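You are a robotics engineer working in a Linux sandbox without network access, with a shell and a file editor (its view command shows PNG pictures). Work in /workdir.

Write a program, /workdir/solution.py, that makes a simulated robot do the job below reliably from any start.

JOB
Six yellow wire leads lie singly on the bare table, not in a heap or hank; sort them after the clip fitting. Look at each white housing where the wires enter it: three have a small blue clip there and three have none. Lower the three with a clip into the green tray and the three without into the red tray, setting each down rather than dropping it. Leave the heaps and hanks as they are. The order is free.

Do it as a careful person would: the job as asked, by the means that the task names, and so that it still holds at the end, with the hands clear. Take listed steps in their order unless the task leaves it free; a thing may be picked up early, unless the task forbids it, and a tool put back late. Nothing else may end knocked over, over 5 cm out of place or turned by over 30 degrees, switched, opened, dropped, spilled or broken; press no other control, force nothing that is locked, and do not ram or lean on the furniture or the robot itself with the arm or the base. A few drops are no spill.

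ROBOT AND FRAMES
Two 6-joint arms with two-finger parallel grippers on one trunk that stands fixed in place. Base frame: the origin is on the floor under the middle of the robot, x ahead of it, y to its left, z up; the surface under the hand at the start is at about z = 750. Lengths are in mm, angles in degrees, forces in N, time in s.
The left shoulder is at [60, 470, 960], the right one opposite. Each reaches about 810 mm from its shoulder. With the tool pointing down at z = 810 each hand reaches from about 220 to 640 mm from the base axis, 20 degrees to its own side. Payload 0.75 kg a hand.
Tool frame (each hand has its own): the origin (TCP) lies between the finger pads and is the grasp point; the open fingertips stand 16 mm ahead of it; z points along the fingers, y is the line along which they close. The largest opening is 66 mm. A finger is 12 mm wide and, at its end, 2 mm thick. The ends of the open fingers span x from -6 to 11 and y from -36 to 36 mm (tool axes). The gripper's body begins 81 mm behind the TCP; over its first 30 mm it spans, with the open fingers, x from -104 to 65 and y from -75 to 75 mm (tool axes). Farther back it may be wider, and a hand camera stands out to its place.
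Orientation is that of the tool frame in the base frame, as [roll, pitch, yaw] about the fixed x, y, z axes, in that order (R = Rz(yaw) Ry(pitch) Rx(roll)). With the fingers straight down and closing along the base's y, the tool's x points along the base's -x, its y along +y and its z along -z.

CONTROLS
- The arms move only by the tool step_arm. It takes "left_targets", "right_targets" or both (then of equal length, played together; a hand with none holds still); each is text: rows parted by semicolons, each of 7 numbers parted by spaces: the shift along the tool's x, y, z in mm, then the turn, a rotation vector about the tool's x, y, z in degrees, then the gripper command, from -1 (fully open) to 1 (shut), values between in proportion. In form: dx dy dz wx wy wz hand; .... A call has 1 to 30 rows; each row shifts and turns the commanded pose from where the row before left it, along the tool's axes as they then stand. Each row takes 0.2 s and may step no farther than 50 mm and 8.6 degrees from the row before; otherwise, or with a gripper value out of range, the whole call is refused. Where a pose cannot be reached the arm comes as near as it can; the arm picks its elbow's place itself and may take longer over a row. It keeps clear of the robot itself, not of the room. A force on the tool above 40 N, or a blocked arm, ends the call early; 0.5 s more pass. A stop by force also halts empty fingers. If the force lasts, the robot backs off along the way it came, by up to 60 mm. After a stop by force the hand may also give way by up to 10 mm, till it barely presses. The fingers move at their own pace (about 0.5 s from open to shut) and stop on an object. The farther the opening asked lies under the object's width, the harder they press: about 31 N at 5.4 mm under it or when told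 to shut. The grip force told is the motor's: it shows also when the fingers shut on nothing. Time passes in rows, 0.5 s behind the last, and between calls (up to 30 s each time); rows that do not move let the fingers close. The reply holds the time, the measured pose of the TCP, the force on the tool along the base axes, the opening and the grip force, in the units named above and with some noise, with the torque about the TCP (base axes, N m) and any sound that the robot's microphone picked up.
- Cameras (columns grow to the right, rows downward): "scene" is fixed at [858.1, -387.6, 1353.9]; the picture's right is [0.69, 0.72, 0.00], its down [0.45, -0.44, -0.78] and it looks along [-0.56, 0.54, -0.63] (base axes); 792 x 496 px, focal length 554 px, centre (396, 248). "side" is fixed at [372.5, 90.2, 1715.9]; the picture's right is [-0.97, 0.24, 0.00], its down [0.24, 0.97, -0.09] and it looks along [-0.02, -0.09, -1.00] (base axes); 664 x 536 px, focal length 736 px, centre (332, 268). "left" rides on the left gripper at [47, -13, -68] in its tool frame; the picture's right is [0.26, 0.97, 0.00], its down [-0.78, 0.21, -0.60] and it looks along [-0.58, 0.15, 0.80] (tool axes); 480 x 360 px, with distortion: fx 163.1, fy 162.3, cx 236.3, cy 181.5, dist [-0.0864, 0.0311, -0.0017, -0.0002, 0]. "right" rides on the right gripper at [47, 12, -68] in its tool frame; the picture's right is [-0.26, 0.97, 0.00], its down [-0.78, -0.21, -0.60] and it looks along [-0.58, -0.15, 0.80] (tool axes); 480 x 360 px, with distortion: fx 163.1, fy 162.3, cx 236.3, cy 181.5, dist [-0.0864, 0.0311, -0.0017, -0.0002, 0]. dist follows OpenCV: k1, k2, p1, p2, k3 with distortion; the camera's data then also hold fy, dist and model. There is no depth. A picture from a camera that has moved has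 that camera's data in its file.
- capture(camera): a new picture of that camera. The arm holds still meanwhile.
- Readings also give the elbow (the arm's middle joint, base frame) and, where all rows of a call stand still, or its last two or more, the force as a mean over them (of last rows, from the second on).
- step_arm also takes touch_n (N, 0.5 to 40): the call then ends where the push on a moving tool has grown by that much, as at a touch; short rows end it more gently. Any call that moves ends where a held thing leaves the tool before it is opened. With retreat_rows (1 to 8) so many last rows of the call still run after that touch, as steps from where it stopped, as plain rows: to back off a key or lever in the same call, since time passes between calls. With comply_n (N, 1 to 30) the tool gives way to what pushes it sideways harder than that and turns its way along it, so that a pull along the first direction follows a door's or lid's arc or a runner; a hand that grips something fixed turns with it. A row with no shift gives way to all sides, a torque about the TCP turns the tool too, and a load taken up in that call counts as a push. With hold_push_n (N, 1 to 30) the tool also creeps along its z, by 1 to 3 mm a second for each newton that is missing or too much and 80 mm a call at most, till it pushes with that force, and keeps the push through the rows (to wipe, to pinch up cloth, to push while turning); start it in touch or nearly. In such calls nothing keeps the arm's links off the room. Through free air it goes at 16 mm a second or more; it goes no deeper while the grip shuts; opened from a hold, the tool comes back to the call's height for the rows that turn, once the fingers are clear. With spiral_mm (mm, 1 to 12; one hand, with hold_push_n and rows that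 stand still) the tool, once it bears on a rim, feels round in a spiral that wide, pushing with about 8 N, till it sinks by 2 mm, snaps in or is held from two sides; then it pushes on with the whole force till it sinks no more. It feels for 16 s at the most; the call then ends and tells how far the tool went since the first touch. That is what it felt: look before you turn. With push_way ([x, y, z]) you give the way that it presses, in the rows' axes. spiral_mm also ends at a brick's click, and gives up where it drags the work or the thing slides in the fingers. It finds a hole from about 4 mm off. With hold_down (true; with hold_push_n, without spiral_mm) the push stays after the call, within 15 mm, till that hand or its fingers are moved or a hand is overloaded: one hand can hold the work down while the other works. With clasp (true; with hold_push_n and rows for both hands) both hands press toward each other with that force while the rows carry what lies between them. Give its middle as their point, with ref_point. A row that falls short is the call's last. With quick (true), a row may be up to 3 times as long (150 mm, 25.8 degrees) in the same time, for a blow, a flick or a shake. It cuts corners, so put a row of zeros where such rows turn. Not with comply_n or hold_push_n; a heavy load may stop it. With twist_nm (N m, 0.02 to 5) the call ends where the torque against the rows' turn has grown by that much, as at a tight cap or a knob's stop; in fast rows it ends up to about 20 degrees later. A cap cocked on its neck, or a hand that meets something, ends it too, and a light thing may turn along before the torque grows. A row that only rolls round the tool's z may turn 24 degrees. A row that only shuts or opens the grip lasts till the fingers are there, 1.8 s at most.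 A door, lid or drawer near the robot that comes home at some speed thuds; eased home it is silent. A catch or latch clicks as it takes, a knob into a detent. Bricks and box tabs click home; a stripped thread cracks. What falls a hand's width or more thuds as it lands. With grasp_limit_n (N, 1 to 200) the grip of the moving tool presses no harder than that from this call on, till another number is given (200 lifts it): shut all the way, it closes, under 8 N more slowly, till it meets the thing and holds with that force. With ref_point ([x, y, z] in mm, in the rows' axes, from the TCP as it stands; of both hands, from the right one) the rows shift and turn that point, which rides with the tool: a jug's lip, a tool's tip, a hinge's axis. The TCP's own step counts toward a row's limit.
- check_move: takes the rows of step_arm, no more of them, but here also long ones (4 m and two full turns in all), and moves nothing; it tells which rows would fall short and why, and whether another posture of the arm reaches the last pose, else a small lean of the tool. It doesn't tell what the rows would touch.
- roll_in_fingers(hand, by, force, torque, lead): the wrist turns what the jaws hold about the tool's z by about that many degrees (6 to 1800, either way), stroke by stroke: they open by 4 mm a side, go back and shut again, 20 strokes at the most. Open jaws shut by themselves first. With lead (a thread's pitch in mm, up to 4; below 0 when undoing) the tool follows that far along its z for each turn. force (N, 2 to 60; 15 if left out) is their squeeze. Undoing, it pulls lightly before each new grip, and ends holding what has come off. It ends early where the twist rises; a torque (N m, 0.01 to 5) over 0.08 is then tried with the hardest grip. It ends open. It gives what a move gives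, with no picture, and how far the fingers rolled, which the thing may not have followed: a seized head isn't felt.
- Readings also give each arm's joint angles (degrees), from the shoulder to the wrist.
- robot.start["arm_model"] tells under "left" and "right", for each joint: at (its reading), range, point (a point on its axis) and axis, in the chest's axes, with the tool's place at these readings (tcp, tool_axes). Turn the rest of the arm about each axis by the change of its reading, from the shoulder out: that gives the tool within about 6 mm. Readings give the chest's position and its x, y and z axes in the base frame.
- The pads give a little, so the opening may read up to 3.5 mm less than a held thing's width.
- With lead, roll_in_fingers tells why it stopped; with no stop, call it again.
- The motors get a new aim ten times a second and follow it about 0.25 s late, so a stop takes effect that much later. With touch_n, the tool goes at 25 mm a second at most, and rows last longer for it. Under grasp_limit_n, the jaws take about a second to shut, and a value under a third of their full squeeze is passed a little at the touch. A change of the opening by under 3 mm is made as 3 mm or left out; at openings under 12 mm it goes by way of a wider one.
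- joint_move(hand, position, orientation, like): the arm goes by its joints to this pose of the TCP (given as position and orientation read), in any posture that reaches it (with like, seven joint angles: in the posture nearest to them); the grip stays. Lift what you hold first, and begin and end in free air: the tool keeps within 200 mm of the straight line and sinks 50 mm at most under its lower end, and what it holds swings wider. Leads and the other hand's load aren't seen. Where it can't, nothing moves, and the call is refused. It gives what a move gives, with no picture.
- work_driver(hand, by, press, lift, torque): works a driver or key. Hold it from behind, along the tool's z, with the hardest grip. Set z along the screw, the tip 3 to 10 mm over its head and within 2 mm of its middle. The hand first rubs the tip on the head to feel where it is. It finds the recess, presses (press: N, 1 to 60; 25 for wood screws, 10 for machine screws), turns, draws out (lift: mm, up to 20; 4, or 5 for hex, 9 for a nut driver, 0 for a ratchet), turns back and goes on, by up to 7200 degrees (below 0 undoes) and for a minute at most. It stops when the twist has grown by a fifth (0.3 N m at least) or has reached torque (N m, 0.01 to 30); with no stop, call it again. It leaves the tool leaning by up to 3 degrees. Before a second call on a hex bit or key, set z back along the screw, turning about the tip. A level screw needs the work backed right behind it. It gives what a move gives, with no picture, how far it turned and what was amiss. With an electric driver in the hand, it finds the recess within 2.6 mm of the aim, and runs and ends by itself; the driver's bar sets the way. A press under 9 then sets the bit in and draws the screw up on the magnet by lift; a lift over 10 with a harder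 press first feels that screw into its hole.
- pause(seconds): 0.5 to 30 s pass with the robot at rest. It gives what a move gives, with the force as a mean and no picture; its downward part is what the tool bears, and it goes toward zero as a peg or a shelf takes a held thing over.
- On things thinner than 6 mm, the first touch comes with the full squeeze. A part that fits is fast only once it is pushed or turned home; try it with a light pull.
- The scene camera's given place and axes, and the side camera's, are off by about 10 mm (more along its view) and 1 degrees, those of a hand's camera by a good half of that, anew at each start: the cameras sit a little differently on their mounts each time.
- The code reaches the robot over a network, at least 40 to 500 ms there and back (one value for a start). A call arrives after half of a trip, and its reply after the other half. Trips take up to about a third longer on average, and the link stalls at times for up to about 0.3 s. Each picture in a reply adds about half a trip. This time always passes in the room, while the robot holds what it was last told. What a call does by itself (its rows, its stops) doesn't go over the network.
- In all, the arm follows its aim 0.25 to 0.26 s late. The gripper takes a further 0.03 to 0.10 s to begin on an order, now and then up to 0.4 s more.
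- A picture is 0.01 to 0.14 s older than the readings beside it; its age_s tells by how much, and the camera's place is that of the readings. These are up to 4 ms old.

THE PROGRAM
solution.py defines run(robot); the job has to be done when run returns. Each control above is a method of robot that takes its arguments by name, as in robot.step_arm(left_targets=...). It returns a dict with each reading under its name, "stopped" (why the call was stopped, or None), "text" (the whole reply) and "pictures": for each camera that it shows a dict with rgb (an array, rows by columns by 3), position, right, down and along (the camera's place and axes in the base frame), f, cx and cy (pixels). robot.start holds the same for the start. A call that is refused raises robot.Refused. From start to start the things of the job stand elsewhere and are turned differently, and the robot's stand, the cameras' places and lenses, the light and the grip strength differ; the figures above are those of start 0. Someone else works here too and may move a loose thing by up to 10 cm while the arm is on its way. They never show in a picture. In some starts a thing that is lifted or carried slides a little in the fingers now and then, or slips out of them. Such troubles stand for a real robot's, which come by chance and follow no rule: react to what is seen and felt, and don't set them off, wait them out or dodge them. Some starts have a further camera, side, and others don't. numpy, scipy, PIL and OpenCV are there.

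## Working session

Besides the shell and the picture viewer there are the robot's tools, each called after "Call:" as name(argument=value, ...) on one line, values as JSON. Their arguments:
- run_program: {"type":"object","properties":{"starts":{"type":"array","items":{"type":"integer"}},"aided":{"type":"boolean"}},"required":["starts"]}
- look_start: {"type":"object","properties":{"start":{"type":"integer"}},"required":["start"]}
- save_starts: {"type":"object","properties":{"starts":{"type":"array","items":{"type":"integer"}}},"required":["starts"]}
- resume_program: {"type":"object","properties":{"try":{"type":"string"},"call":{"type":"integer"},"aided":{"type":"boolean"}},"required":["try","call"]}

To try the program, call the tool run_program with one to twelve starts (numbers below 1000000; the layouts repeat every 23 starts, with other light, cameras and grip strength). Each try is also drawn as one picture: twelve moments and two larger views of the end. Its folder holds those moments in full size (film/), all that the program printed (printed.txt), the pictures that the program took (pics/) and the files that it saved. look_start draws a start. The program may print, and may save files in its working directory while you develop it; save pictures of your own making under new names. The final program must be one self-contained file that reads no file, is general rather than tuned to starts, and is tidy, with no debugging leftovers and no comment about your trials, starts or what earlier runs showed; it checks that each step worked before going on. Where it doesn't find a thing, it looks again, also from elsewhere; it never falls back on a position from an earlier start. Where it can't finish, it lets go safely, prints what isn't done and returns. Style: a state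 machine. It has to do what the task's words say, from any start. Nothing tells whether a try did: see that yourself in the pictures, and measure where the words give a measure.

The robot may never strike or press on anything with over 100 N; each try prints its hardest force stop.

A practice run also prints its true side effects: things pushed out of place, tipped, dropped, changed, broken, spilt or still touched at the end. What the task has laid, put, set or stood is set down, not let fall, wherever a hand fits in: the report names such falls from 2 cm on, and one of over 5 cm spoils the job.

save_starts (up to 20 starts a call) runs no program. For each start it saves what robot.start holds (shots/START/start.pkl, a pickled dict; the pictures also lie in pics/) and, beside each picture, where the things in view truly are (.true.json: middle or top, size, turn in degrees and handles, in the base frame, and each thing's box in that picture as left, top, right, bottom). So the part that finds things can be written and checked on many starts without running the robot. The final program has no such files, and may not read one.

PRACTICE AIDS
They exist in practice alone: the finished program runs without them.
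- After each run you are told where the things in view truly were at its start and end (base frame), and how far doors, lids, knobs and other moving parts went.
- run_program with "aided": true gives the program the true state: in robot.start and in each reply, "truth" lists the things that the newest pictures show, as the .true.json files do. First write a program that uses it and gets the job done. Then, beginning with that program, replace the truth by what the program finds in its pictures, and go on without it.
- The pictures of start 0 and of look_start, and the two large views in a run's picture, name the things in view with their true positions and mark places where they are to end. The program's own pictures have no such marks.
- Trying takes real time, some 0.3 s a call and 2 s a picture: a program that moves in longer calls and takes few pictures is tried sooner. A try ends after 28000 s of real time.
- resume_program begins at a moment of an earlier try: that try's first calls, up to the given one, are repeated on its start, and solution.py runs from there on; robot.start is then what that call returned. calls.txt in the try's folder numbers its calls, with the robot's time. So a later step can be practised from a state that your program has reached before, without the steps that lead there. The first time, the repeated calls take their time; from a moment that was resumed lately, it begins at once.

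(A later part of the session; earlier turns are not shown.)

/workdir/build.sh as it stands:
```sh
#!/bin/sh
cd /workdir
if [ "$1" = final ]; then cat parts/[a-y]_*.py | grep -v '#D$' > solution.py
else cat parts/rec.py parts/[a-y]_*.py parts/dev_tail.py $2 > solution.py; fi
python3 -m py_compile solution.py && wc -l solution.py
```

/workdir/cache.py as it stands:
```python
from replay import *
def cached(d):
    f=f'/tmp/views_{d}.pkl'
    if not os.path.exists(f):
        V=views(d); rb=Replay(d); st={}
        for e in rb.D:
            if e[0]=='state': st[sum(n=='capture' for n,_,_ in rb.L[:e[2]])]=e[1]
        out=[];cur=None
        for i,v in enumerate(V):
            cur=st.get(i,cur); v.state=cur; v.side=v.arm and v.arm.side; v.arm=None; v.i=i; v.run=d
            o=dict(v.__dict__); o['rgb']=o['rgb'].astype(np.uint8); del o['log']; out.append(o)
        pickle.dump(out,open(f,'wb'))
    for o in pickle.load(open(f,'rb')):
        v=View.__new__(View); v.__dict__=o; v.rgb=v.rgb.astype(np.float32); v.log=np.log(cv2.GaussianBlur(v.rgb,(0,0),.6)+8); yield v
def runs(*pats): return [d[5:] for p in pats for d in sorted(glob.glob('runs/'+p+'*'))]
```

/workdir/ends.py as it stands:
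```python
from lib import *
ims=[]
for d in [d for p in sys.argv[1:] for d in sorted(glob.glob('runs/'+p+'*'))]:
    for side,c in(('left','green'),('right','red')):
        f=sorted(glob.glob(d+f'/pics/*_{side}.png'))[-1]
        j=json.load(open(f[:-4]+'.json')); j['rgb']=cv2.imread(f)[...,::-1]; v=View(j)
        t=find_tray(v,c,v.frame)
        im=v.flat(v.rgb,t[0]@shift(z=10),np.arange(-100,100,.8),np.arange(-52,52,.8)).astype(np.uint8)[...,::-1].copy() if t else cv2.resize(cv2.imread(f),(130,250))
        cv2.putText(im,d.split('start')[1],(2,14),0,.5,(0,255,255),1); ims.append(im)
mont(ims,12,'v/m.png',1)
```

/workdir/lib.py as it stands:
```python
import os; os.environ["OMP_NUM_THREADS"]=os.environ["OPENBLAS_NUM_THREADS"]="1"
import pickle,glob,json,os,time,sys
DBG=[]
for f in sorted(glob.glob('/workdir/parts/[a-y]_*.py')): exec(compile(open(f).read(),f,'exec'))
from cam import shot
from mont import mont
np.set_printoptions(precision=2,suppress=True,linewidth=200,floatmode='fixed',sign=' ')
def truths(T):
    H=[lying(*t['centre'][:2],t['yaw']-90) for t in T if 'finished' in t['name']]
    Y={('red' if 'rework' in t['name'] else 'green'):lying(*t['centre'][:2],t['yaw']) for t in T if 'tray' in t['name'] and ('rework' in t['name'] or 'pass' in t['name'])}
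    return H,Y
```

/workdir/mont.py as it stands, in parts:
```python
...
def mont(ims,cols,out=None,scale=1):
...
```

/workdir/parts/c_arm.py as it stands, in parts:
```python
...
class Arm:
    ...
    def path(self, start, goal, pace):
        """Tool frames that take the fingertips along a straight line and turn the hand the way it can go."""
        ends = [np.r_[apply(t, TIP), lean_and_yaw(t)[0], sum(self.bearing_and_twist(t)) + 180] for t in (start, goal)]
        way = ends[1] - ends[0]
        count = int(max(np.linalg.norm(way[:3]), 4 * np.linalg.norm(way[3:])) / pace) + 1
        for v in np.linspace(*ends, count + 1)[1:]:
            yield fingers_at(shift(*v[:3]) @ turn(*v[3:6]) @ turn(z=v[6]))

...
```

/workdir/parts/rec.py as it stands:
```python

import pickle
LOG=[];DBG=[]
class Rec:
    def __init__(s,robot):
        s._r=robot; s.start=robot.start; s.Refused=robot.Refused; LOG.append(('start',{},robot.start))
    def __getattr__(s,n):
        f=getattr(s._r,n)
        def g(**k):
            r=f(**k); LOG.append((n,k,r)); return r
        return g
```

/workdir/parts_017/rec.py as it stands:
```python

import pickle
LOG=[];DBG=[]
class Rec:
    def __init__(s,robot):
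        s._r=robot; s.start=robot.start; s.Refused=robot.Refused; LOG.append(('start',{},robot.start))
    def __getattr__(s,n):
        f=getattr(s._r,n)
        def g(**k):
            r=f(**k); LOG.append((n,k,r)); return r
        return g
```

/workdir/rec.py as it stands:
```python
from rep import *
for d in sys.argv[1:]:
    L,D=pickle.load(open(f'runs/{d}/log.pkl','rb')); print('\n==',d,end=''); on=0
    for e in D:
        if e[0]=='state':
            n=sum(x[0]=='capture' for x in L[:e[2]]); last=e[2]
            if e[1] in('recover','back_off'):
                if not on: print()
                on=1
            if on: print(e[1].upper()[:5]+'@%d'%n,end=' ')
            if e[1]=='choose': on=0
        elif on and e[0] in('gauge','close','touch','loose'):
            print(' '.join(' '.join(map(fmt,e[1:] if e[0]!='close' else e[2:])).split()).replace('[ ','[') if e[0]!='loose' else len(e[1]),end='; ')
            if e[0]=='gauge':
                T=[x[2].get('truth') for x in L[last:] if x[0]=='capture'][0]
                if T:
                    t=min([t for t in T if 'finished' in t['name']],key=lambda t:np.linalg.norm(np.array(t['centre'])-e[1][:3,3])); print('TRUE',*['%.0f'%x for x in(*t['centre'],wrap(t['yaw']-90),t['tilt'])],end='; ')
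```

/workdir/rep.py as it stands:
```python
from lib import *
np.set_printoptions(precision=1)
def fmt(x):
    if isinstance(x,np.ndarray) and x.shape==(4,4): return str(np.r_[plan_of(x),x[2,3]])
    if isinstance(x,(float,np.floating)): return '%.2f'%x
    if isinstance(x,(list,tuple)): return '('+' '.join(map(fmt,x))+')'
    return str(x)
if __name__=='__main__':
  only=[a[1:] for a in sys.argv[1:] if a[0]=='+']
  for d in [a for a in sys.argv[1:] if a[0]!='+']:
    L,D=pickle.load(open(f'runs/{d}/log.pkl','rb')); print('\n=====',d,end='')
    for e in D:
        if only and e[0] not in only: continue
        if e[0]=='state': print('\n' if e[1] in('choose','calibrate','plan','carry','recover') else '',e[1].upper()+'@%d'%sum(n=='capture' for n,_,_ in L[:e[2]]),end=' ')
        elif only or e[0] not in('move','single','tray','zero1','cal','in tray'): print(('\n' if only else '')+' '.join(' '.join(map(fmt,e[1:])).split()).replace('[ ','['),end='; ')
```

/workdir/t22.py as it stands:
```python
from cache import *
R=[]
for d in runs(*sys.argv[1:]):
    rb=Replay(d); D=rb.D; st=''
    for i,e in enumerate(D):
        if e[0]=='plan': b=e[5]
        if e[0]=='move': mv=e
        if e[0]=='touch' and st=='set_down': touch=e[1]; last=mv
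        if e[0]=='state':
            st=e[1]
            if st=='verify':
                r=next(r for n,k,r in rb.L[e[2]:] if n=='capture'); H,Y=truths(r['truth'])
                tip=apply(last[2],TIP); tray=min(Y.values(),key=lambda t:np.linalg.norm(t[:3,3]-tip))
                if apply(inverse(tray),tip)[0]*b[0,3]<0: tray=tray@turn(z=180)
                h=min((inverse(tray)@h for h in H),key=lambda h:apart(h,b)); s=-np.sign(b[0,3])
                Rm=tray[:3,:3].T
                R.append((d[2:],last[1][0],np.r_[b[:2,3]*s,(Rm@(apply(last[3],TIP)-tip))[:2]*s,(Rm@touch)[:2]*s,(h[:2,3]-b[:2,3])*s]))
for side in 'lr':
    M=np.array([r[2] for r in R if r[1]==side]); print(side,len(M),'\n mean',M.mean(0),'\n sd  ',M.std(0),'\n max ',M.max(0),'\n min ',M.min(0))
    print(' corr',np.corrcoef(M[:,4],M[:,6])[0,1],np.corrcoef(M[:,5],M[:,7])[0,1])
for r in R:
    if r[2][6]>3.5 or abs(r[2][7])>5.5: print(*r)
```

```bash
cd /workdir && python3 t22.py 031; python3 rep.py 031_start108 | head -16; cat > t38.py <<'E'
from lib import *
ims=[]
for f in sorted(glob.glob('runs/031_start108/pics/*_right.png'))[9:]:
    j=json.load(open(f[:-4]+'.json'))
    im=cv2.imread(f)[:230,60:420]; im=cv2.resize(im,None,fx=1.3,fy=1.3,interpolation=cv2.INTER_CUBIC); cv2.putText(im,os.path.basename(f)[:3],(2,16),0,.6,(0,255,255),2); ims.append(im)
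mont([ims[i] for i in(0,1,5,6,10,11,12)],4,'v/m2.png',1)
E
python3 t38.py; python3 ends.py 031
```

```text
l 12 
 mean [-62.52   0.25   1.28  -0.16  -0.30   0.07   0.09  -1.01] 
 sd   [  0.44  17.17   0.89   0.87   1.85   1.50   1.84   1.32] 
 max  [-61.80  21.00   3.07   1.08   1.96   4.43   2.73   0.68] 
 min  [-62.99 -21.00  -0.31  -1.80  -4.64  -1.81  -3.15  -3.71]
 corr 0.42585615205437105 0.4244985849396473
r 12 
 mean [-62.64   3.00   1.22  -0.28  -1.33  -0.77  -0.05  -0.25] 
 sd   [  0.31  16.70   0.94   1.27   2.41   1.79   1.24   2.52] 
 max  [-61.82  21.00   2.98   1.50   2.74   2.21   2.61   4.00] 
 min  [-62.98 -21.00  -0.32  -3.45  -4.88  -4.45  -1.71  -5.00]
 corr 0.6904235762831867 0.8759792556554362

===== 031_start108 SURVEY@0 
 CALIBRATE@1 [-0.0 -0.1 -0.7 0.1 -0.2 1.7] [0.5 1.3 1.7] (4 6) (1 3 1 1) 1.00; 
 CALIBRATE@7 [-0.0 -0.4 0.2 -1.6 -0.8 -0.4] [0.4 1.1 1.7] (6 3) (3 6 1 2) 1.00; 
 CALIBRATE@13 
 CHOOSE@13  INSPECT@13 [235.0 -141.4 -89.5 750.0] 0.21 -9.19;  READ_CLIP@14 [236.1 -141.4 -89.3 750.0] 0.40 0.00 0.27 [0.0 1.1 0.2]; 
 PLAN@15 36.91 0 26 [-0.1 8.0 0.0] [-62.6 21.0 4.0 4.0] [0.1 0.1] -9.37;  GRASP@15 [0.9 -0.8 4.6]; 
 CARRY@16  LINE_UP@16 [1.2 0.3 0.6] 2.50;  SET_DOWN@17 [4.4 2.2 -1.1];  VERIFY@17 
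 CHOOSE@18  INSPECT@18 [294.9 -141.4 -90.5 750.0] 0.17 7.54;  READ_CLIP@19 [296.2 -141.8 -90.0 750.0] 0.38 0.00 0.26 [0.4 1.4 0.5]; 
 PLAN@20 18.79 10 26 [10.0 0.0 0.0] [61.8 -21.0 167.7 4.0] [0.0 0.1] 6.99;  GRASP@20 [0.5 0.1 4.1]; 
 CARRY@21  LINE_UP@21 [1.3 -1.5 1.2] 1.50;  SET_DOWN@22 [1.6 3.6 0.6];  VERIFY@22 
 CHOOSE@23  INSPECT@23 [355.0 -141.6 -90.5 750.0] 0.26 1.68;  READ_CLIP@24 [356.4 -142.2 -89.3 750.0] 0.40 0.00 0.27 [0.6 1.4 1.3]; 
 PLAN@25 11.30 10 26 [10.0 0.1 0.0] [63.0 3.0 -179.7 4.0] [0.1 0.0] 0.41;  GRASP@25 [0.3 -0.4 3.7]; 
 CARRY@26  LINE_UP@26 [1.2 0.7 2.2] 1.00;  SET_DOWN@27 [2.2 2.7 1.8];  VERIFY@27 
 CHOOSE@28  INSPECT@28 [297.1 79.5 -86.5 750.0] 0.17 5.04;  READ_CLIP@29 [293.8 79.2 -88.9 750.0] 0.37 23.50 0.25 [0.1 -3.3 -2.5]; 
 PLAN@30 27.91 0 26 [-0.0 0.0 0.0] [-62.8 -21.0 -2.2 4.0] [0.1 -0.1] 7.50;  GRASP@30 [-0.2 0.4 2.6]; 
```

View /workdir/v/m2.png

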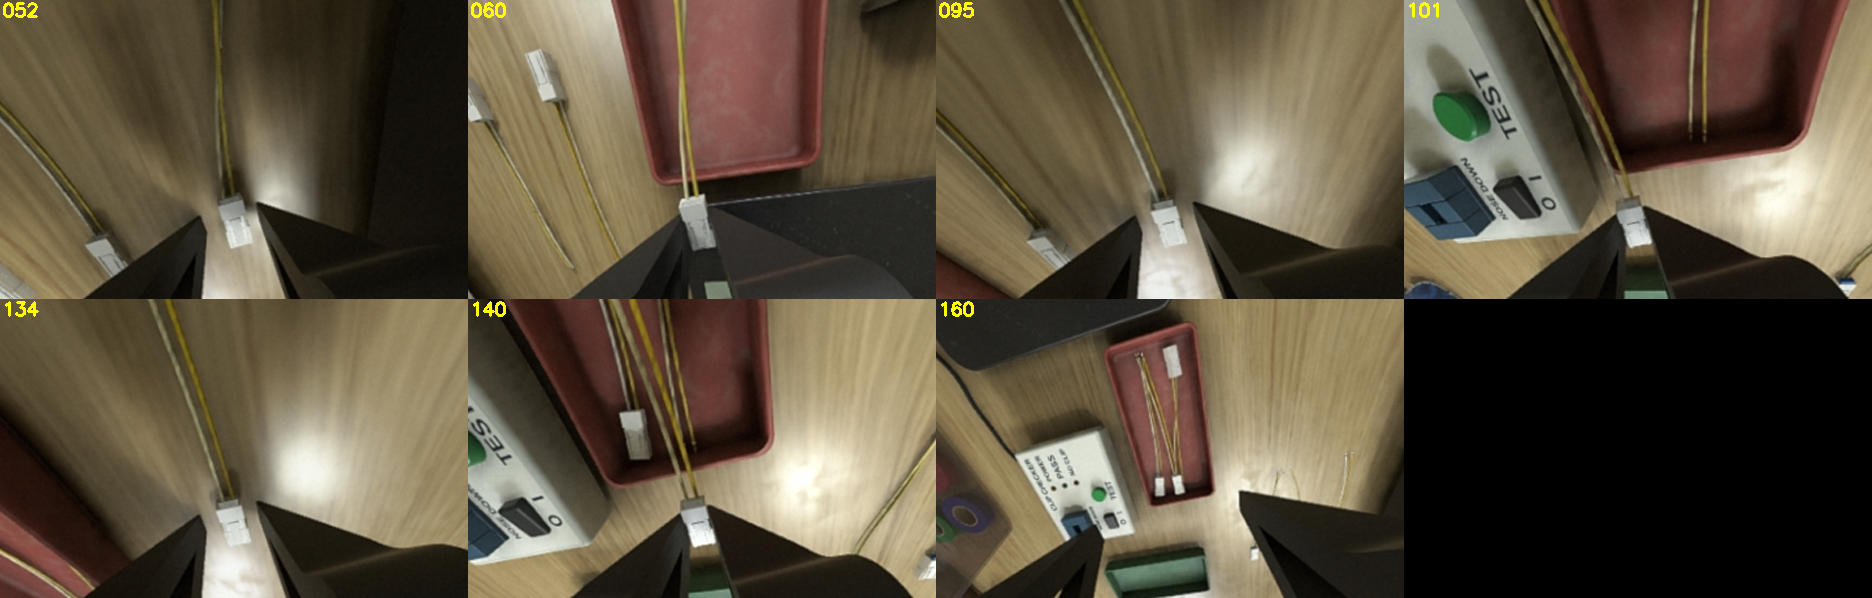

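View /workdir/v/m.png

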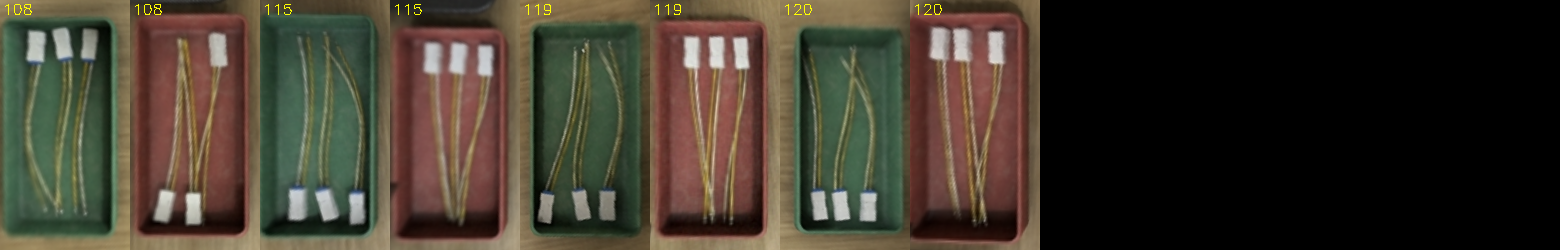

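```bash
cd /workdir && ./build.sh final && md5sum solution.py final_v3.py && grep -n "DBG\|LOG\|pickle\|truth\|open(" solution.py
```

```text
1321 solution.py
0e7b4a5440934321bb5054e1b1ecd6ef  solution.py
0e7b4a5440934321bb5054e1b1ecd6ef  final_v3.py
```

Call:
run_program(starts=[132,133,134,135,136,137,138,139,140,141,142,143])

```text
start 132: the program ran to its end; ended at 407 s after 241 calls; force stops 0; side effects: none; picture: runs/032_start132/film.png
truly, at the start (base frame, mm): finished wire lead middle [400.0, 132.0, 754.0], turned 0.0 degrees; pass tray middle [517.0, 129.0, 763.0], turned 1.0 degrees; finished wire lead middle [400.0, -88.0, 754.0], turned 0.0 degrees; rework tray middle [503.0, -77.0, 763.0], turned -90.0 degrees; finished wire lead middle [340.0, 132.0, 754.0], turned 0.0 degrees; finished wire lead middle [340.0, -88.0, 754.0], turned 0.0 degrees; finished wire lead middle [280.0, 132.0, 754.0], turned 0.0 degrees; finished wire lead middle [280.0, -88.0, 754.0], turned 0.0 degrees; retainer clip middle [340.0, 122.0, 755.0], turned 0.0 degrees; retainer clip middle [280.0, 122.0, 755.0], turned 0.0 degrees; checker test key middle [588.0, -35.0, 794.0], slid to -0.0 (shut 0.0, open 3.0); parts scale tare button middle [489.0, -314.0, 769.0], slid to -0.0 (shut 0.0, open 2.0); checker power switch middle [588.0, 3.0, 791.0], turned to -12.0 degrees (shut -12.0, open 12.0); parts scale middle [575.0, -259.0, 759.0], turned -90.0 degrees; clip checker middle [615.0, -35.0, 778.0], turned -90.0 degrees; flexible wire lead middle [575.0, 310.0, 783.0], turned 122.0 degrees
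truly, at the end (base frame, mm): finished wire lead middle [450.0, 127.0, 758.0], turned 105.0 degrees; pass tray middle [512.0, 128.0, 763.0], turned 2.0 degrees; finished wire lead middle [494.0, -140.0, 758.0], turned 174.0 degrees; rework tray middle [500.0, -76.0, 763.0], turned -90.0 degrees; finished wire lead middle [449.0, 147.0, 758.0], turned 81.0 degrees; finished wire lead middle [520.0, -140.0, 758.0], turned 176.0 degrees; finished wire lead middle [454.0, 101.0, 759.0], turned 101.0 degrees; finished wire lead middle [467.0, -137.0, 758.0], turned 177.0 degrees; parts scale tare button middle [489.0, -314.0, 769.0], slid to -0.0 (shut 0.0, open 2.0); flexible wire lead middle [575.0, 310.0, 783.0], turned 122.0 degrees; banded lead hank middle [611.0, 342.0, 769.0], turned -90.0 degrees; parts scale middle [575.0, -259.0, 759.0], turned -90.0 degrees; flexible wire lead middle [601.0, 310.0, 775.0], turned 135.0 degrees
truly, parts that move: checker test key slides from 0 (shut) to 3 (open) mm: -0 at the start, -0 to -0 on the way, -0 at the end; parts scale tare button slides from 0 (shut) to 2 (open) mm: -0 at the start, -0 to -0 on the way, -0 at the end; checker power switch turns from -12 (shut) to 12 (open) degrees: -12 at the start, -12 to -12 on the way, -12 at the end
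Done: three leads with a clip lie in the green tray, three without in the red one.

start 133: the program ran to its end; ended at 357 s after 235 calls; force stops 0; side effects: none; picture: runs/032_start133/film.png
truly, at the start (base frame, mm): finished wire lead middle [350.0, 132.0, 754.0], turned 0.0 degrees; pass tray middle [464.0, 157.0, 763.0], turned -136.0 degrees; finished wire lead middle [350.0, -88.0, 754.0], turned 0.0 degrees; rework tray middle [453.0, -77.0, 763.0], turned -90.0 degrees; finished wire lead middle [290.0, 132.0, 754.0], turned 0.0 degrees; finished wire lead middle [290.0, -88.0, 754.0], turned 0.0 degrees; finished wire lead middle [230.0, 132.0, 754.0], turned 0.0 degrees; finished wire lead middle [230.0, -88.0, 754.0], turned 0.0 degrees; checker test key middle [538.0, -35.0, 794.0], slid to -0.0 (shut 0.0, open 3.0); flexible wire lead middle [525.0, 310.0, 783.0], turned 122.0 degrees; checker power switch middle [538.0, 3.0, 791.0], turned to -12.0 degrees (shut -12.0, open 12.0); flexible wire lead middle [551.0, 310.0, 775.0], turned 135.0 degrees; parts scale tare button middle [439.0, -314.0, 769.0], slid to -0.0 (shut 0.0, open 2.0); banded lead hank middle [561.0, 342.0, 769.0], turned -90.0 degrees; clip checker middle [565.0, -35.0, 778.0], turned -90.0 degrees; parts scale middle [525.0, -259.0, 759.0], turned -90.0 degrees
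truly, at the end (base frame, mm): finished wire lead middle [510.0, 199.0, 758.0], turned -35.0 degrees; pass tray middle [464.0, 155.0, 763.0], turned -136.0 degrees; finished wire lead middle [454.0, -138.0, 758.0], turned 179.0 degrees; rework tray middle [454.0, -77.0, 763.0], turned -90.0 degrees; finished wire lead middle [497.0, 215.0, 758.0], turned -48.0 degrees; finished wire lead middle [474.0, -139.0, 759.0], turned -180.0 degrees; finished wire lead middle [525.0, 183.0, 758.0], turned -48.0 degrees; finished wire lead middle [429.0, -139.0, 758.0], turned -178.0 degrees; parts scale tare button middle [439.0, -314.0, 769.0], slid to -0.0 (shut 0.0, open 2.0); flexible wire lead middle [525.0, 310.0, 783.0], turned 122.0 degrees; banded lead hank middle [561.0, 342.0, 769.0], turned -90.0 degrees; parts scale middle [525.0, -259.0, 759.0], turned -90.0 degrees; flexible wire lead middle [551.0, 310.0, 775.0], turned 135.0 degrees; retainer clip middle [580.0, 414.0, 754.0], turned 90.0 degrees; retainer clip middle [568.0, 464.0, 752.0], turned -96.0 degrees; retainer clip middle [574.0, 453.0, 752.0], turned -170.0 degrees
truly, parts that move: checker test key slides from 0 (shut) to 3 (open) mm: -0 at the start, -0 to -0 on the way, -0 at the end; checker power switch turns from -12 (shut) to 12 (open) degrees: -12 at the start, -12 to -12 on the way, -12 at the end; parts scale tare button slides from 0 (shut) to 2 (open) mm: -0 at the start, -0 to -0 on the way, -0 at the end
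Done: three leads with a clip lie in the green tray, three without in the red one.

start 134: the program ran to its end; ended at 430 s after 241 calls; force stops 0; side effects: none; picture: runs/032_start134/film.png
truly, at the start (base frame, mm): finished wire lead middle [450.0, 82.0, 754.0], turned 0.0 degrees; pass tray middle [606.0, 108.0, 763.0], turned -174.0 degrees; finished wire lead middle [450.0, -138.0, 754.0], turned 0.0 degrees; rework tray middle [553.0, -127.0, 763.0], turned -90.0 degrees; finished wire lead middle [390.0, 82.0, 754.0], turned 0.0 degrees; finished wire lead middle [390.0, -138.0, 754.0], turned 0.0 degrees; finished wire lead middle [330.0, 82.0, 754.0], turned 0.0 degrees; finished wire lead middle [330.0, -138.0, 754.0], turned 0.0 degrees; retainer clip middle [330.0, 72.0, 755.0], turned 0.0 degrees; parts scale tare button middle [539.0, -364.0, 769.0], slid to -0.0 (shut 0.0, open 2.0); checker test key middle [638.0, -85.0, 794.0], slid to -0.0 (shut 0.0, open 3.0); checker power switch middle [638.0, -47.0, 791.0], turned to -12.0 degrees (shut -12.0, open 12.0); parts scale middle [625.0, -309.0, 759.0], turned -90.0 degrees; clip checker middle [665.0, -85.0, 778.0], turned -90.0 degrees; flexible wire lead middle [625.0, 259.0, 783.0], turned 122.0 degrees; flexible wire lead middle [651.0, 260.0, 775.0], turned 135.0 degrees
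truly, at the end (base frame, mm): finished wire lead middle [532.0, 101.0, 758.0], turned 108.0 degrees; pass tray middle [592.0, 111.0, 763.0], turned -174.0 degrees; finished wire lead middle [563.0, -191.0, 758.0], turned -179.0 degrees; rework tray middle [555.0, -127.0, 763.0], turned -89.0 degrees; finished wire lead middle [534.0, 79.0, 758.0], turned 97.0 degrees; finished wire lead middle [588.0, -190.0, 758.0], turned -179.0 degrees; finished wire lead middle [527.0, 123.0, 758.0], turned 90.0 degrees; finished wire lead middle [542.0, -194.0, 758.0], turned -170.0 degrees; parts scale tare button middle [539.0, -364.0, 769.0], slid to -0.0 (shut 0.0, open 2.0); banded lead hank middle [661.0, 292.0, 769.0], turned -90.0 degrees; flexible wire lead middle [625.0, 259.0, 783.0], turned 122.0 degrees; parts scale middle [625.0, -309.0, 759.0], turned -90.0 degrees; retainer clip middle [624.0, 432.0, 752.0], turned 170.0 degrees; retainer clip middle [638.0, 423.0, 760.0], turned 62.0 degrees; flexible wire lead middle [651.0, 260.0, 775.0], turned 135.0 degrees; retainer clip middle [652.0, 416.0, 752.0], turned -60.0 degrees
truly, parts that move: parts scale tare button slides from 0 (shut) to 2 (open) mm: -0 at the start, -0 to -0 on the way, -0 at the end; checker test key slides from 0 (shut) to 3 (open) mm: -0 at the start, -0 to -0 on the way, -0 at the end; checker power switch turns from -12 (shut) to 12 (open) degrees: -12 at the start, -12 to -12 on the way, -12 at the end
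Done: three leads with a clip lie in the green tray, three without in the red one.

start 135: the program ran to its end; ended at 442 s after 244 calls; force stops 0; side effects: none; picture: runs/032_start135/film.png
truly, at the start (base frame, mm): finished wire lead middle [350.0, 132.0, 754.0], turned 0.0 degrees; pass tray middle [559.0, 144.0, 763.0], turned 24.0 degrees; finished wire lead middle [350.0, -88.0, 754.0], turned 0.0 degrees; rework tray middle [453.0, -77.0, 763.0], turned -90.0 degrees; finished wire lead middle [290.0, 132.0, 754.0], turned 0.0 degrees; finished wire lead middle [290.0, -88.0, 754.0], turned 0.0 degrees; finished wire lead middle [230.0, 132.0, 754.0], turned 0.0 degrees; finished wire lead middle [230.0, -88.0, 754.0], turned 0.0 degrees; checker test key middle [538.0, -35.0, 794.0], slid to -0.0 (shut 0.0, open 3.0); retainer clip middle [290.0, 122.0, 755.0], turned 0.0 degrees; checker power switch middle [538.0, 3.0, 791.0], turned to -12.0 degrees (shut -12.0, open 12.0); clip checker middle [565.0, -35.0, 778.0], turned -90.0 degrees; parts scale tare button middle [439.0, -314.0, 769.0], slid to -0.0 (shut 0.0, open 2.0); parts scale middle [525.0, -259.0, 759.0], turned -90.0 degrees; flexible wire lead middle [525.0, 310.0, 783.0], turned 122.0 degrees; flexible wire lead middle [551.0, 310.0, 775.0], turned 135.0 degrees
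truly, at the end (base frame, mm): finished wire lead middle [487.0, 131.0, 758.0], turned 121.0 degrees; pass tray middle [552.0, 140.0, 763.0], turned 26.0 degrees; finished wire lead middle [458.0, -143.0, 758.0], turned -179.0 degrees; rework tray middle [452.0, -78.0, 763.0], turned -89.0 degrees; finished wire lead middle [509.0, 89.0, 758.0], turned 117.0 degrees; finished wire lead middle [480.0, -139.0, 758.0], turned -177.0 degrees; finished wire lead middle [498.0, 105.0, 758.0], turned 117.0 degrees; finished wire lead middle [435.0, -141.0, 759.0], turned -175.0 degrees; parts scale tare button middle [439.0, -314.0, 769.0], slid to -0.0 (shut 0.0, open 2.0); flexible wire lead middle [525.0, 310.0, 783.0], turned 122.0 degrees; banded lead hank middle [561.0, 342.0, 769.0], turned -90.0 degrees; flexible wire lead middle [551.0, 310.0, 775.0], turned 135.0 degrees; parts scale middle [525.0, -259.0, 759.0], turned -90.0 degrees; retainer clip middle [538.0, 474.0, 760.0], turned 62.0 degrees; retainer clip middle [549.0, 486.0, 765.0], turned -82.0 degrees; retainer clip middle [552.0, 466.0, 752.0], turned -60.0 degrees
truly, parts that move: checker test key slides from 0 (shut) to 3 (open) mm: -0 at the start, -0 to -0 on the way, -0 at the end; checker power switch turns from -12 (shut) to 12 (open) degrees: -12 at the start, -12 to -12 on the way, -12 at the end; parts scale tare button slides from 0 (shut) to 2 (open) mm: -0 at the start, -0 to -0 on the way, -0 at the end
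Trying again: the green tray isn't quite where it was
Done: three leads with a clip lie in the green tray, three without in the red one.

start 136: the program ran to its end; ended at 423 s after 242 calls; force stops 0; side effects: none; picture: runs/032_start136/film.png
truly, at the start (base frame, mm): finished wire lead middle [450.0, 182.0, 754.0], turned 0.0 degrees; pass tray middle [568.0, 209.0, 763.0], turned -152.0 degrees; finished wire lead middle [450.0, -38.0, 754.0], turned 0.0 degrees; rework tray middle [553.0, -27.0, 763.0], turned -90.0 degrees; finished wire lead middle [390.0, 182.0, 754.0], turned 0.0 degrees; finished wire lead middle [390.0, -38.0, 754.0], turned 0.0 degrees; finished wire lead middle [330.0, 182.0, 754.0], turned 0.0 degrees; finished wire lead middle [330.0, -38.0, 754.0], turned 0.0 degrees; flexible wire lead middle [625.0, 360.0, 783.0], turned 122.0 degrees; parts scale tare button middle [539.0, -264.0, 769.0], slid to -0.0 (shut 0.0, open 2.0); flexible wire lead middle [651.0, 360.0, 775.0], turned 135.0 degrees; banded lead hank middle [661.0, 392.0, 769.0], turned -90.0 degrees; checker test key middle [638.0, 15.0, 794.0], slid to -0.0 (shut 0.0, open 3.0); checker power switch middle [638.0, 53.0, 791.0], turned to -12.0 degrees (shut -12.0, open 12.0); parts scale middle [625.0, -209.0, 759.0], turned -90.0 degrees; clip checker middle [665.0, 15.0, 778.0], turned -90.0 degrees
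truly, at the end (base frame, mm): finished wire lead middle [620.0, 245.0, 760.0], turned -53.0 degrees; pass tray middle [565.0, 207.0, 763.0], turned -152.0 degrees; finished wire lead middle [552.0, -92.0, 758.0], turned 174.0 degrees; rework tray middle [550.0, -28.0, 763.0], turned -91.0 degrees; finished wire lead middle [498.0, 193.0, 758.0], turned 109.0 degrees; finished wire lead middle [573.0, -92.0, 758.0], turned 174.0 degrees; finished wire lead middle [516.0, 166.0, 758.0], turned 121.0 degrees; finished wire lead middle [530.0, -88.0, 758.0], turned -179.0 degrees; parts scale tare button middle [539.0, -264.0, 769.0], slid to -0.0 (shut 0.0, open 2.0); flexible wire lead middle [625.0, 360.0, 783.0], turned 122.0 degrees; banded lead hank middle [661.0, 392.0, 769.0], turned -90.0 degrees; flexible wire lead middle [651.0, 360.0, 775.0], turned 135.0 degrees; parts scale middle [625.0, -209.0, 759.0], turned -90.0 degrees
truly, parts that move: parts scale tare button slides from 0 (shut) to 2 (open) mm: -0 at the start, -0 to -0 on the way, -0 at the end; checker test key slides from 0 (shut) to 3 (open) mm: -0 at the start, -0 to -0 on the way, -0 at the end; checker power switch turns from -12 (shut) to 12 (open) degrees: -12 at the start, -12 to -12 on the way, -12 at the end
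Done: three leads with a clip lie in the green tray, three without in the red one.

start 137: the program ran to its end; ended at 368 s after 239 calls; force stops 0; side effects: none; picture: runs/032_start137/film.png
truly, at the start (base frame, mm): finished wire lead middle [400.0, 132.0, 754.0], turned 0.0 degrees; pass tray middle [499.0, 143.0, 763.0], turned -122.0 degrees; finished wire lead middle [400.0, -88.0, 754.0], turned 0.0 degrees; rework tray middle [503.0, -77.0, 763.0], turned -90.0 degrees; finished wire lead middle [340.0, 132.0, 754.0], turned 0.0 degrees; finished wire lead middle [340.0, -88.0, 754.0], turned 0.0 degrees; finished wire lead middle [280.0, 132.0, 754.0], turned 0.0 degrees; finished wire lead middle [280.0, -88.0, 754.0], turned 0.0 degrees; checker power switch middle [588.0, 3.0, 791.0], turned to -12.0 degrees (shut -12.0, open 12.0); flexible wire lead middle [575.0, 310.0, 783.0], turned 122.0 degrees; checker test key middle [588.0, -35.0, 794.0], slid to -0.0 (shut 0.0, open 3.0); flexible wire lead middle [601.0, 310.0, 775.0], turned 135.0 degrees; banded lead hank middle [611.0, 342.0, 769.0], turned -90.0 degrees; clip checker middle [615.0, -35.0, 778.0], turned -90.0 degrees; parts scale tare button middle [489.0, -314.0, 769.0], slid to -0.0 (shut 0.0, open 2.0)
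truly, at the end (base frame, mm): finished wire lead middle [531.0, 196.0, 758.0], turned -19.0 degrees; pass tray middle [499.0, 143.0, 763.0], turned -122.0 degrees; finished wire lead middle [499.0, -141.0, 758.0], turned 177.0 degrees; rework tray middle [505.0, -76.0, 763.0], turned -91.0 degrees; finished wire lead middle [550.0, 184.0, 758.0], turned -44.0 degrees; finished wire lead middle [524.0, -140.0, 758.0], turned 176.0 degrees; finished wire lead middle [513.0, 209.0, 759.0], turned -26.0 degrees; finished wire lead middle [476.0, -139.0, 758.0], turned 179.0 degrees; parts scale tare button middle [489.0, -314.0, 769.0], slid to -0.0 (shut 0.0, open 2.0); flexible wire lead middle [575.0, 310.0, 783.0], turned 122.0 degrees; banded lead hank middle [611.0, 342.0, 769.0], turned -90.0 degrees; parts scale middle [575.0, -259.0, 759.0], turned -90.0 degrees; flexible wire lead middle [601.0, 310.0, 775.0], turned 135.0 degrees; retainer clip middle [574.0, 482.0, 752.0], turned 170.0 degrees; retainer clip middle [583.0, 487.0, 762.0], turned -78.0 degrees; retainer clip middle [588.0, 474.0, 760.0], turned 62.0 degrees
truly, parts that move: checker power switch turns from -12 (shut) to 12 (open) degrees: -12 at the start, -12 to -12 on the way, -12 at the end; checker test key slides from 0 (shut) to 3 (open) mm: -0 at the start, -0 to -0 on the way, -0 at the end; parts scale tare button slides from 0 (shut) to 2 (open) mm: -0 at the start, -0 to -0 on the way, -0 at the end
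Done: three leads with a clip lie in the green tray, three without in the red one.

start 138: the program ran to its end; ended at 357 s after 243 calls; force stops 0; side effects: none; picture: runs/032_start138/film.png
truly, at the start (base frame, mm): finished wire lead middle [450.0, 132.0, 754.0], turned 0.0 degrees; pass tray middle [565.0, 148.0, 763.0], turned -95.0 degrees; finished wire lead middle [450.0, -88.0, 754.0], turned 0.0 degrees; rework tray middle [553.0, -77.0, 763.0], turned -90.0 degrees; finished wire lead middle [390.0, 132.0, 754.0], turned 0.0 degrees; finished wire lead middle [390.0, -88.0, 754.0], turned 0.0 degrees; finished wire lead middle [330.0, 132.0, 754.0], turned 0.0 degrees; finished wire lead middle [330.0, -88.0, 754.0], turned 0.0 degrees; parts scale tare button middle [539.0, -314.0, 769.0], slid to -0.0 (shut 0.0, open 2.0); checker test key middle [638.0, -35.0, 794.0], slid to -0.0 (shut 0.0, open 3.0); checker power switch middle [638.0, 3.0, 791.0], turned to -12.0 degrees (shut -12.0, open 12.0); parts scale middle [625.0, -259.0, 759.0], turned -90.0 degrees; clip checker middle [665.0, -35.0, 778.0], turned -90.0 degrees
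truly, at the end (base frame, mm): finished wire lead middle [580.0, 207.0, 758.0], turned 7.0 degrees; pass tray middle [567.0, 147.0, 763.0], turned -95.0 degrees; finished wire lead middle [546.0, -142.0, 759.0], turned 173.0 degrees; rework tray middle [551.0, -77.0, 763.0], turned -91.0 degrees; finished wire lead middle [552.0, 212.0, 758.0], turned -6.0 degrees; finished wire lead middle [569.0, -142.0, 758.0], turned 177.0 degrees; finished wire lead middle [601.0, 208.0, 758.0], turned -3.0 degrees; finished wire lead middle [520.0, -136.0, 758.0], turned 169.0 degrees; parts scale tare button middle [539.0, -314.0, 769.0], slid to -0.0 (shut 0.0, open 2.0); flexible wire lead middle [625.0, 309.0, 783.0], turned 122.0 degrees; banded lead hank middle [661.0, 342.0, 769.0], turned -90.0 degrees; parts scale middle [625.0, -259.0, 759.0], turned -90.0 degrees; flexible wire lead middle [651.0, 310.0, 775.0], turned 135.0 degrees; retainer clip middle [624.0, 482.0, 752.0], turned 170.0 degrees; retainer clip middle [633.0, 487.0, 762.0], turned -78.0 degrees; retainer clip middle [625.0, 504.0, 762.0], turned 101.0 degrees
truly, parts that move: parts scale tare button slides from 0 (shut) to 2 (open) mm: -0 at the start, -0 to -0 on the way, -0 at the end; checker test key slides from 0 (shut) to 3 (open) mm: -0 at the start, -0 to -0 on the way, -0 at the end; checker power switch turns from -12 (shut) to 12 (open) degrees: -12 at the start, -12 to -12 on the way, -12 at the end
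Done: three leads with a clip lie in the green tray, three without in the red one.

start 139: the program ran to its end; ended at 403 s after 241 calls; force stops 0; side effects: none; picture: runs/032_start139/film.png
truly, at the start (base frame, mm): finished wire lead middle [400.0, 132.0, 754.0], turned 0.0 degrees; pass tray middle [518.0, 126.0, 763.0], turned 34.0 degrees; finished wire lead middle [400.0, -88.0, 754.0], turned 0.0 degrees; rework tray middle [475.0, -72.0, 763.0], turned 83.0 degrees; finished wire lead middle [340.0, 132.0, 754.0], turned 0.0 degrees; finished wire lead middle [340.0, -88.0, 754.0], turned 0.0 degrees; finished wire lead middle [280.0, 132.0, 754.0], turned 0.0 degrees; finished wire lead middle [280.0, -88.0, 754.0], turned 0.0 degrees; retainer clip middle [280.0, 122.0, 755.0], turned 0.0 degrees; checker test key middle [588.0, -35.0, 794.0], slid to -0.0 (shut 0.0, open 3.0); parts scale tare button middle [489.0, -314.0, 769.0], slid to -0.0 (shut 0.0, open 2.0); checker power switch middle [588.0, 3.0, 791.0], turned to -12.0 degrees (shut -12.0, open 12.0); clip checker middle [615.0, -35.0, 778.0], turned -90.0 degrees; parts scale middle [575.0, -259.0, 759.0], turned -90.0 degrees
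truly, at the end (base frame, mm): finished wire lead middle [563.0, 161.0, 760.0], turned -39.0 degrees; pass tray middle [516.0, 119.0, 763.0], turned 35.0 degrees; finished wire lead middle [469.0, -135.0, 758.0], turned 172.0 degrees; rework tray middle [479.0, -72.0, 763.0], turned 83.0 degrees; finished wire lead middle [454.0, 96.0, 758.0], turned 110.0 degrees; finished wire lead middle [493.0, -135.0, 758.0], turned 171.0 degrees; finished wire lead middle [476.0, 63.0, 758.0], turned 129.0 degrees; finished wire lead middle [442.0, -131.0, 758.0], turned 172.0 degrees; parts scale tare button middle [489.0, -314.0, 769.0], slid to -0.0 (shut 0.0, open 2.0); flexible wire lead middle [575.0, 310.0, 783.0], turned 122.0 degrees; parts scale middle [575.0, -259.0, 759.0], turned -90.0 degrees; banded lead hank middle [611.0, 342.0, 769.0], turned -90.0 degrees; flexible wire lead middle [601.0, 310.0, 775.0], turned 135.0 degrees
truly, parts that move: checker test key slides from 0 (shut) to 3 (open) mm: -0 at the start, -0 to -0 on the way, -0 at the end; parts scale tare button slides from 0 (shut) to 2 (open) mm: -0 at the start, -0 to -0 on the way, -0 at the end; checker power switch turns from -12 (shut) to 12 (open) degrees: -12 at the start, -12 to -12 on the way, -12 at the end
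Done: three leads with a clip lie in the green tray, three without in the red one.

start 140: the program ran to its end; ended at 502 s after 251 calls; force stops 0; side effects: none; picture: runs/032_start140/film.png
truly, at the start (base frame, mm): finished wire lead middle [400.0, 82.0, 754.0], turned 0.0 degrees; pass tray middle [584.0, 100.0, 763.0], turned -134.0 degrees; finished wire lead middle [400.0, -138.0, 754.0], turned 0.0 degrees; rework tray middle [503.0, -127.0, 763.0], turned -90.0 degrees; finished wire lead middle [340.0, 82.0, 754.0], turned 0.0 degrees; finished wire lead middle [340.0, -138.0, 754.0], turned 0.0 degrees; finished wire lead middle [280.0, 82.0, 754.0], turned 0.0 degrees; finished wire lead middle [280.0, -138.0, 754.0], turned 0.0 degrees; parts scale tare button middle [489.0, -364.0, 769.0], slid to -0.0 (shut 0.0, open 2.0); retainer clip middle [340.0, 72.0, 755.0], turned 0.0 degrees; checker test key middle [588.0, -85.0, 794.0], slid to -0.0 (shut 0.0, open 3.0); parts scale middle [575.0, -309.0, 759.0], turned -90.0 degrees; retainer clip middle [400.0, 72.0, 755.0], turned 0.0 degrees; checker power switch middle [588.0, -47.0, 791.0], turned to -12.0 degrees (shut -12.0, open 12.0); clip checker middle [615.0, -85.0, 778.0], turned -90.0 degrees; flexible wire lead middle [575.0, 260.0, 783.0], turned 122.0 degrees
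truly, at the end (base frame, mm): finished wire lead middle [627.0, 144.0, 759.0], turned -31.0 degrees; pass tray middle [580.0, 102.0, 763.0], turned -135.0 degrees; finished wire lead middle [505.0, -188.0, 758.0], turned 176.0 degrees; rework tray middle [505.0, -126.0, 763.0], turned -90.0 degrees; finished wire lead middle [557.0, 39.0, 758.0], turned 135.0 degrees; finished wire lead middle [526.0, -189.0, 758.0], turned 177.0 degrees; finished wire lead middle [533.0, 64.0, 758.0], turned 146.0 degrees; finished wire lead middle [482.0, -190.0, 758.0], turned -177.0 degrees; parts scale tare button middle [489.0, -364.0, 769.0], slid to -0.0 (shut 0.0, open 2.0); banded lead hank middle [611.0, 292.0, 769.0], turned -90.0 degrees; flexible wire lead middle [575.0, 260.0, 783.0], turned 122.0 degrees; parts scale middle [575.0, -309.0, 759.0], turned -90.0 degrees; retainer clip middle [588.0, 424.0, 760.0], turned 62.0 degrees; retainer clip middle [593.0, 428.0, 764.0], turned -26.0 degrees; flexible wire lead middle [601.0, 260.0, 775.0], turned 135.0 degrees; retainer clip middle [599.0, 436.0, 765.0], turned -82.0 degrees
truly, parts that move: parts scale tare button slides from 0 (shut) to 2 (open) mm: -0 at the start, -0 to -0 on the way, -0 at the end; checker test key slides from 0 (shut) to 3 (open) mm: -0 at the start, -0 to -0 on the way, -0 at the end; checker power switch turns from -12 (shut) to 12 (open) degrees: -12 at the start, -12 to -12 on the way, -12 at the end
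Done: three leads with a clip lie in the green tray, three without in the red one.

start 141: the program ran to its end; ended at 494 s after 239 calls; force stops 0; side effects: none; picture: runs/032_start141/film.png
truly, at the start (base frame, mm): finished wire lead middle [400.0, 132.0, 754.0], turned 0.0 degrees; pass tray middle [518.0, 139.0, 763.0], turned -148.0 degrees; finished wire lead middle [400.0, -88.0, 754.0], turned 0.0 degrees; rework tray middle [503.0, -77.0, 763.0], turned -90.0 degrees; finished wire lead middle [340.0, 132.0, 754.0], turned 0.0 degrees; finished wire lead middle [340.0, -88.0, 754.0], turned 0.0 degrees; finished wire lead middle [280.0, 132.0, 754.0], turned 0.0 degrees; finished wire lead middle [280.0, -88.0, 754.0], turned 0.0 degrees; parts scale tare button middle [489.0, -314.0, 769.0], slid to -0.0 (shut 0.0, open 2.0); checker test key middle [588.0, -35.0, 794.0], slid to -0.0 (shut 0.0, open 3.0); checker power switch middle [588.0, 3.0, 791.0], turned to -12.0 degrees (shut -12.0, open 12.0); parts scale middle [575.0, -259.0, 759.0], turned -90.0 degrees; clip checker middle [615.0, -35.0, 778.0], turned -90.0 degrees; flexible wire lead middle [575.0, 310.0, 783.0], turned 122.0 degrees; flexible wire lead middle [601.0, 310.0, 775.0], turned 135.0 degrees; banded lead hank middle [611.0, 342.0, 769.0], turned -90.0 degrees
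truly, at the end (base frame, mm): finished wire lead middle [566.0, 178.0, 760.0], turned -42.0 degrees; pass tray middle [519.0, 135.0, 763.0], turned -148.0 degrees; finished wire lead middle [506.0, -139.0, 758.0], turned -178.0 degrees; rework tray middle [504.0, -75.0, 763.0], turned -88.0 degrees; finished wire lead middle [454.0, 121.0, 758.0], turned 110.0 degrees; finished wire lead middle [527.0, -138.0, 758.0], turned -178.0 degrees; finished wire lead middle [472.0, 91.0, 758.0], turned 125.0 degrees; finished wire lead middle [485.0, -139.0, 758.0], turned -173.0 degrees; parts scale tare button middle [489.0, -314.0, 769.0], slid to -0.0 (shut 0.0, open 2.0); flexible wire lead middle [575.0, 310.0, 783.0], turned 122.0 degrees; banded lead hank middle [611.0, 342.0, 769.0], turned -90.0 degrees; parts scale middle [575.0, -259.0, 759.0], turned -90.0 degrees; flexible wire lead middle [601.0, 310.0, 775.0], turned 135.0 degrees; retainer clip middle [574.0, 482.0, 752.0], turned 170.0 degrees; retainer clip middle [588.0, 474.0, 760.0], turned 62.0 degrees; retainer clip middle [599.0, 486.0, 765.0], turned -82.0 degrees
truly, parts that move: parts scale tare button slides from 0 (shut) to 2 (open) mm: -0 at the start, -0 to -0 on the way, -0 at the end; checker test key slides from 0 (shut) to 3 (open) mm: -0 at the start, -0 to -0 on the way, -0 at the end; checker power switch turns from -12 (shut) to 12 (open) degrees: -12 at the start, -12 to -12 on the way, -12 at the end
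Done: three leads with a clip lie in the green tray, three without in the red one.

start 142: the program ran to its end; ended at 434 s after 238 calls; force stops 0; side effects: none; picture: runs/032_start142/film.png
truly, at the start (base frame, mm): finished wire lead middle [350.0, 132.0, 754.0], turned 0.0 degrees; pass tray middle [481.0, 141.0, 763.0], turned 169.0 degrees; finished wire lead middle [350.0, -88.0, 754.0], turned 0.0 degrees; rework tray middle [420.0, -61.0, 763.0], turned -97.0 degrees; finished wire lead middle [290.0, 132.0, 754.0], turned 0.0 degrees; finished wire lead middle [290.0, -88.0, 754.0], turned 0.0 degrees; finished wire lead middle [230.0, 132.0, 754.0], turned 0.0 degrees; finished wire lead middle [230.0, -88.0, 754.0], turned 0.0 degrees; checker test key middle [538.0, -35.0, 794.0], slid to -0.0 (shut 0.0, open 3.0); retainer clip middle [230.0, 122.0, 755.0], turned 0.0 degrees; parts scale tare button middle [439.0, -314.0, 769.0], slid to -0.0 (shut 0.0, open 2.0); checker power switch middle [538.0, 3.0, 791.0], turned to -12.0 degrees (shut -12.0, open 12.0); parts scale middle [525.0, -259.0, 759.0], turned -90.0 degrees; clip checker middle [565.0, -35.0, 778.0], turned -90.0 degrees; flexible wire lead middle [525.0, 310.0, 783.0], turned 122.0 degrees; flexible wire lead middle [551.0, 310.0, 775.0], turned 135.0 degrees
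truly, at the end (base frame, mm): finished wire lead middle [424.0, 176.0, 758.0], turned 85.0 degrees; pass tray middle [481.0, 142.0, 763.0], turned 168.0 degrees; finished wire lead middle [408.0, -125.0, 758.0], turned 171.0 degrees; rework tray middle [418.0, -60.0, 763.0], turned -97.0 degrees; finished wire lead middle [416.0, 134.0, 758.0], turned 76.0 degrees; finished wire lead middle [431.0, -126.0, 758.0], turned 169.0 degrees; finished wire lead middle [420.0, 156.0, 758.0], turned 80.0 degrees; finished wire lead middle [388.0, -121.0, 758.0], turned 176.0 degrees; parts scale tare button middle [439.0, -314.0, 769.0], slid to -0.0 (shut 0.0, open 2.0); flexible wire lead middle [525.0, 310.0, 783.0], turned 122.0 degrees; banded lead hank middle [561.0, 342.0, 769.0], turned -90.0 degrees; flexible wire lead middle [551.0, 310.0, 775.0], turned 135.0 degrees; parts scale middle [525.0, -259.0, 759.0], turned -90.0 degrees; retainer clip middle [538.0, 474.0, 760.0], turned 62.0 degrees; retainer clip middle [524.0, 482.0, 752.0], turned 170.0 degrees; retainer clip middle [543.0, 478.0, 764.0], turned -26.0 degrees
truly, parts that move: checker test key slides from 0 (shut) to 3 (open) mm: -0 at the start, -0 to -0 on the way, -0 at the end; parts scale tare button slides from 0 (shut) to 2 (open) mm: -0 at the start, -0 to -0 on the way, -0 at the end; checker power switch turns from -12 (shut) to 12 (open) degrees: -12 at the start, -12 to -12 on the way, -12 at the end
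Done: three leads with a clip lie in the green tray, three without in the red one.

start 143: the program ran to its end; ended at 431 s after 239 calls; force stops 0; side effects: none; picture: runs/032_start143/film.png
truly, at the start (base frame, mm): finished wire lead middle [450.0, 182.0, 754.0], turned 0.0 degrees; pass tray middle [598.0, 155.0, 763.0], turned 177.0 degrees; finished wire lead middle [450.0, -38.0, 754.0], turned 0.0 degrees; rework tray middle [538.0, -4.0, 763.0], turned -87.0 degrees; finished wire lead middle [390.0, 182.0, 754.0], turned 0.0 degrees; finished wire lead middle [390.0, -38.0, 754.0], turned 0.0 degrees; finished wire lead middle [330.0, 182.0, 754.0], turned 0.0 degrees; finished wire lead middle [330.0, -38.0, 754.0], turned 0.0 degrees; flexible wire lead middle [625.0, 359.0, 783.0], turned 122.0 degrees; flexible wire lead middle [651.0, 360.0, 775.0], turned 135.0 degrees; banded lead hank middle [661.0, 392.0, 769.0], turned -90.0 degrees; checker test key middle [638.0, 15.0, 794.0], slid to -0.0 (shut 0.0, open 3.0); checker power switch middle [638.0, 53.0, 791.0], turned to -12.0 degrees (shut -12.0, open 12.0); parts scale tare button middle [539.0, -264.0, 769.0], slid to -0.0 (shut 0.0, open 2.0); clip checker middle [665.0, 15.0, 778.0], turned -90.0 degrees; parts scale middle [625.0, -209.0, 759.0], turned -90.0 degrees
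truly, at the end (base frame, mm): finished wire lead middle [529.0, 160.0, 758.0], turned 92.0 degrees; pass tray middle [592.0, 154.0, 763.0], turned 174.0 degrees; finished wire lead middle [542.0, -75.0, 759.0], turned -169.0 degrees; rework tray middle [529.0, -9.0, 763.0], turned -87.0 degrees; finished wire lead middle [534.0, 181.0, 758.0], turned 74.0 degrees; finished wire lead middle [558.0, -72.0, 758.0], turned 175.0 degrees; finished wire lead middle [531.0, 140.0, 758.0], turned 91.0 degrees; finished wire lead middle [517.0, -71.0, 758.0], turned -173.0 degrees; parts scale tare button middle [539.0, -264.0, 769.0], slid to -0.0 (shut 0.0, open 2.0); flexible wire lead middle [625.0, 359.0, 783.0], turned 122.0 degrees; banded lead hank middle [661.0, 392.0, 769.0], turned -90.0 degrees; flexible wire lead middle [651.0, 360.0, 775.0], turned 135.0 degrees; parts scale middle [625.0, -209.0, 759.0], turned -90.0 degrees
truly, parts that move: checker test key slides from 0 (shut) to 3 (open) mm: -0 at the start, -0 to -0 on the way, -0 at the end; checker power switch turns from -12 (shut) to 12 (open) degrees: -12 at the start, -12 to -12 on the way, -12 at the end; parts scale tare button slides from 0 (shut) to 2 (open) mm: -0 at the start, -0 to -0 on the way, -0 at the end
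Done: three leads with a clip lie in the green tray, three without in the red one.
```

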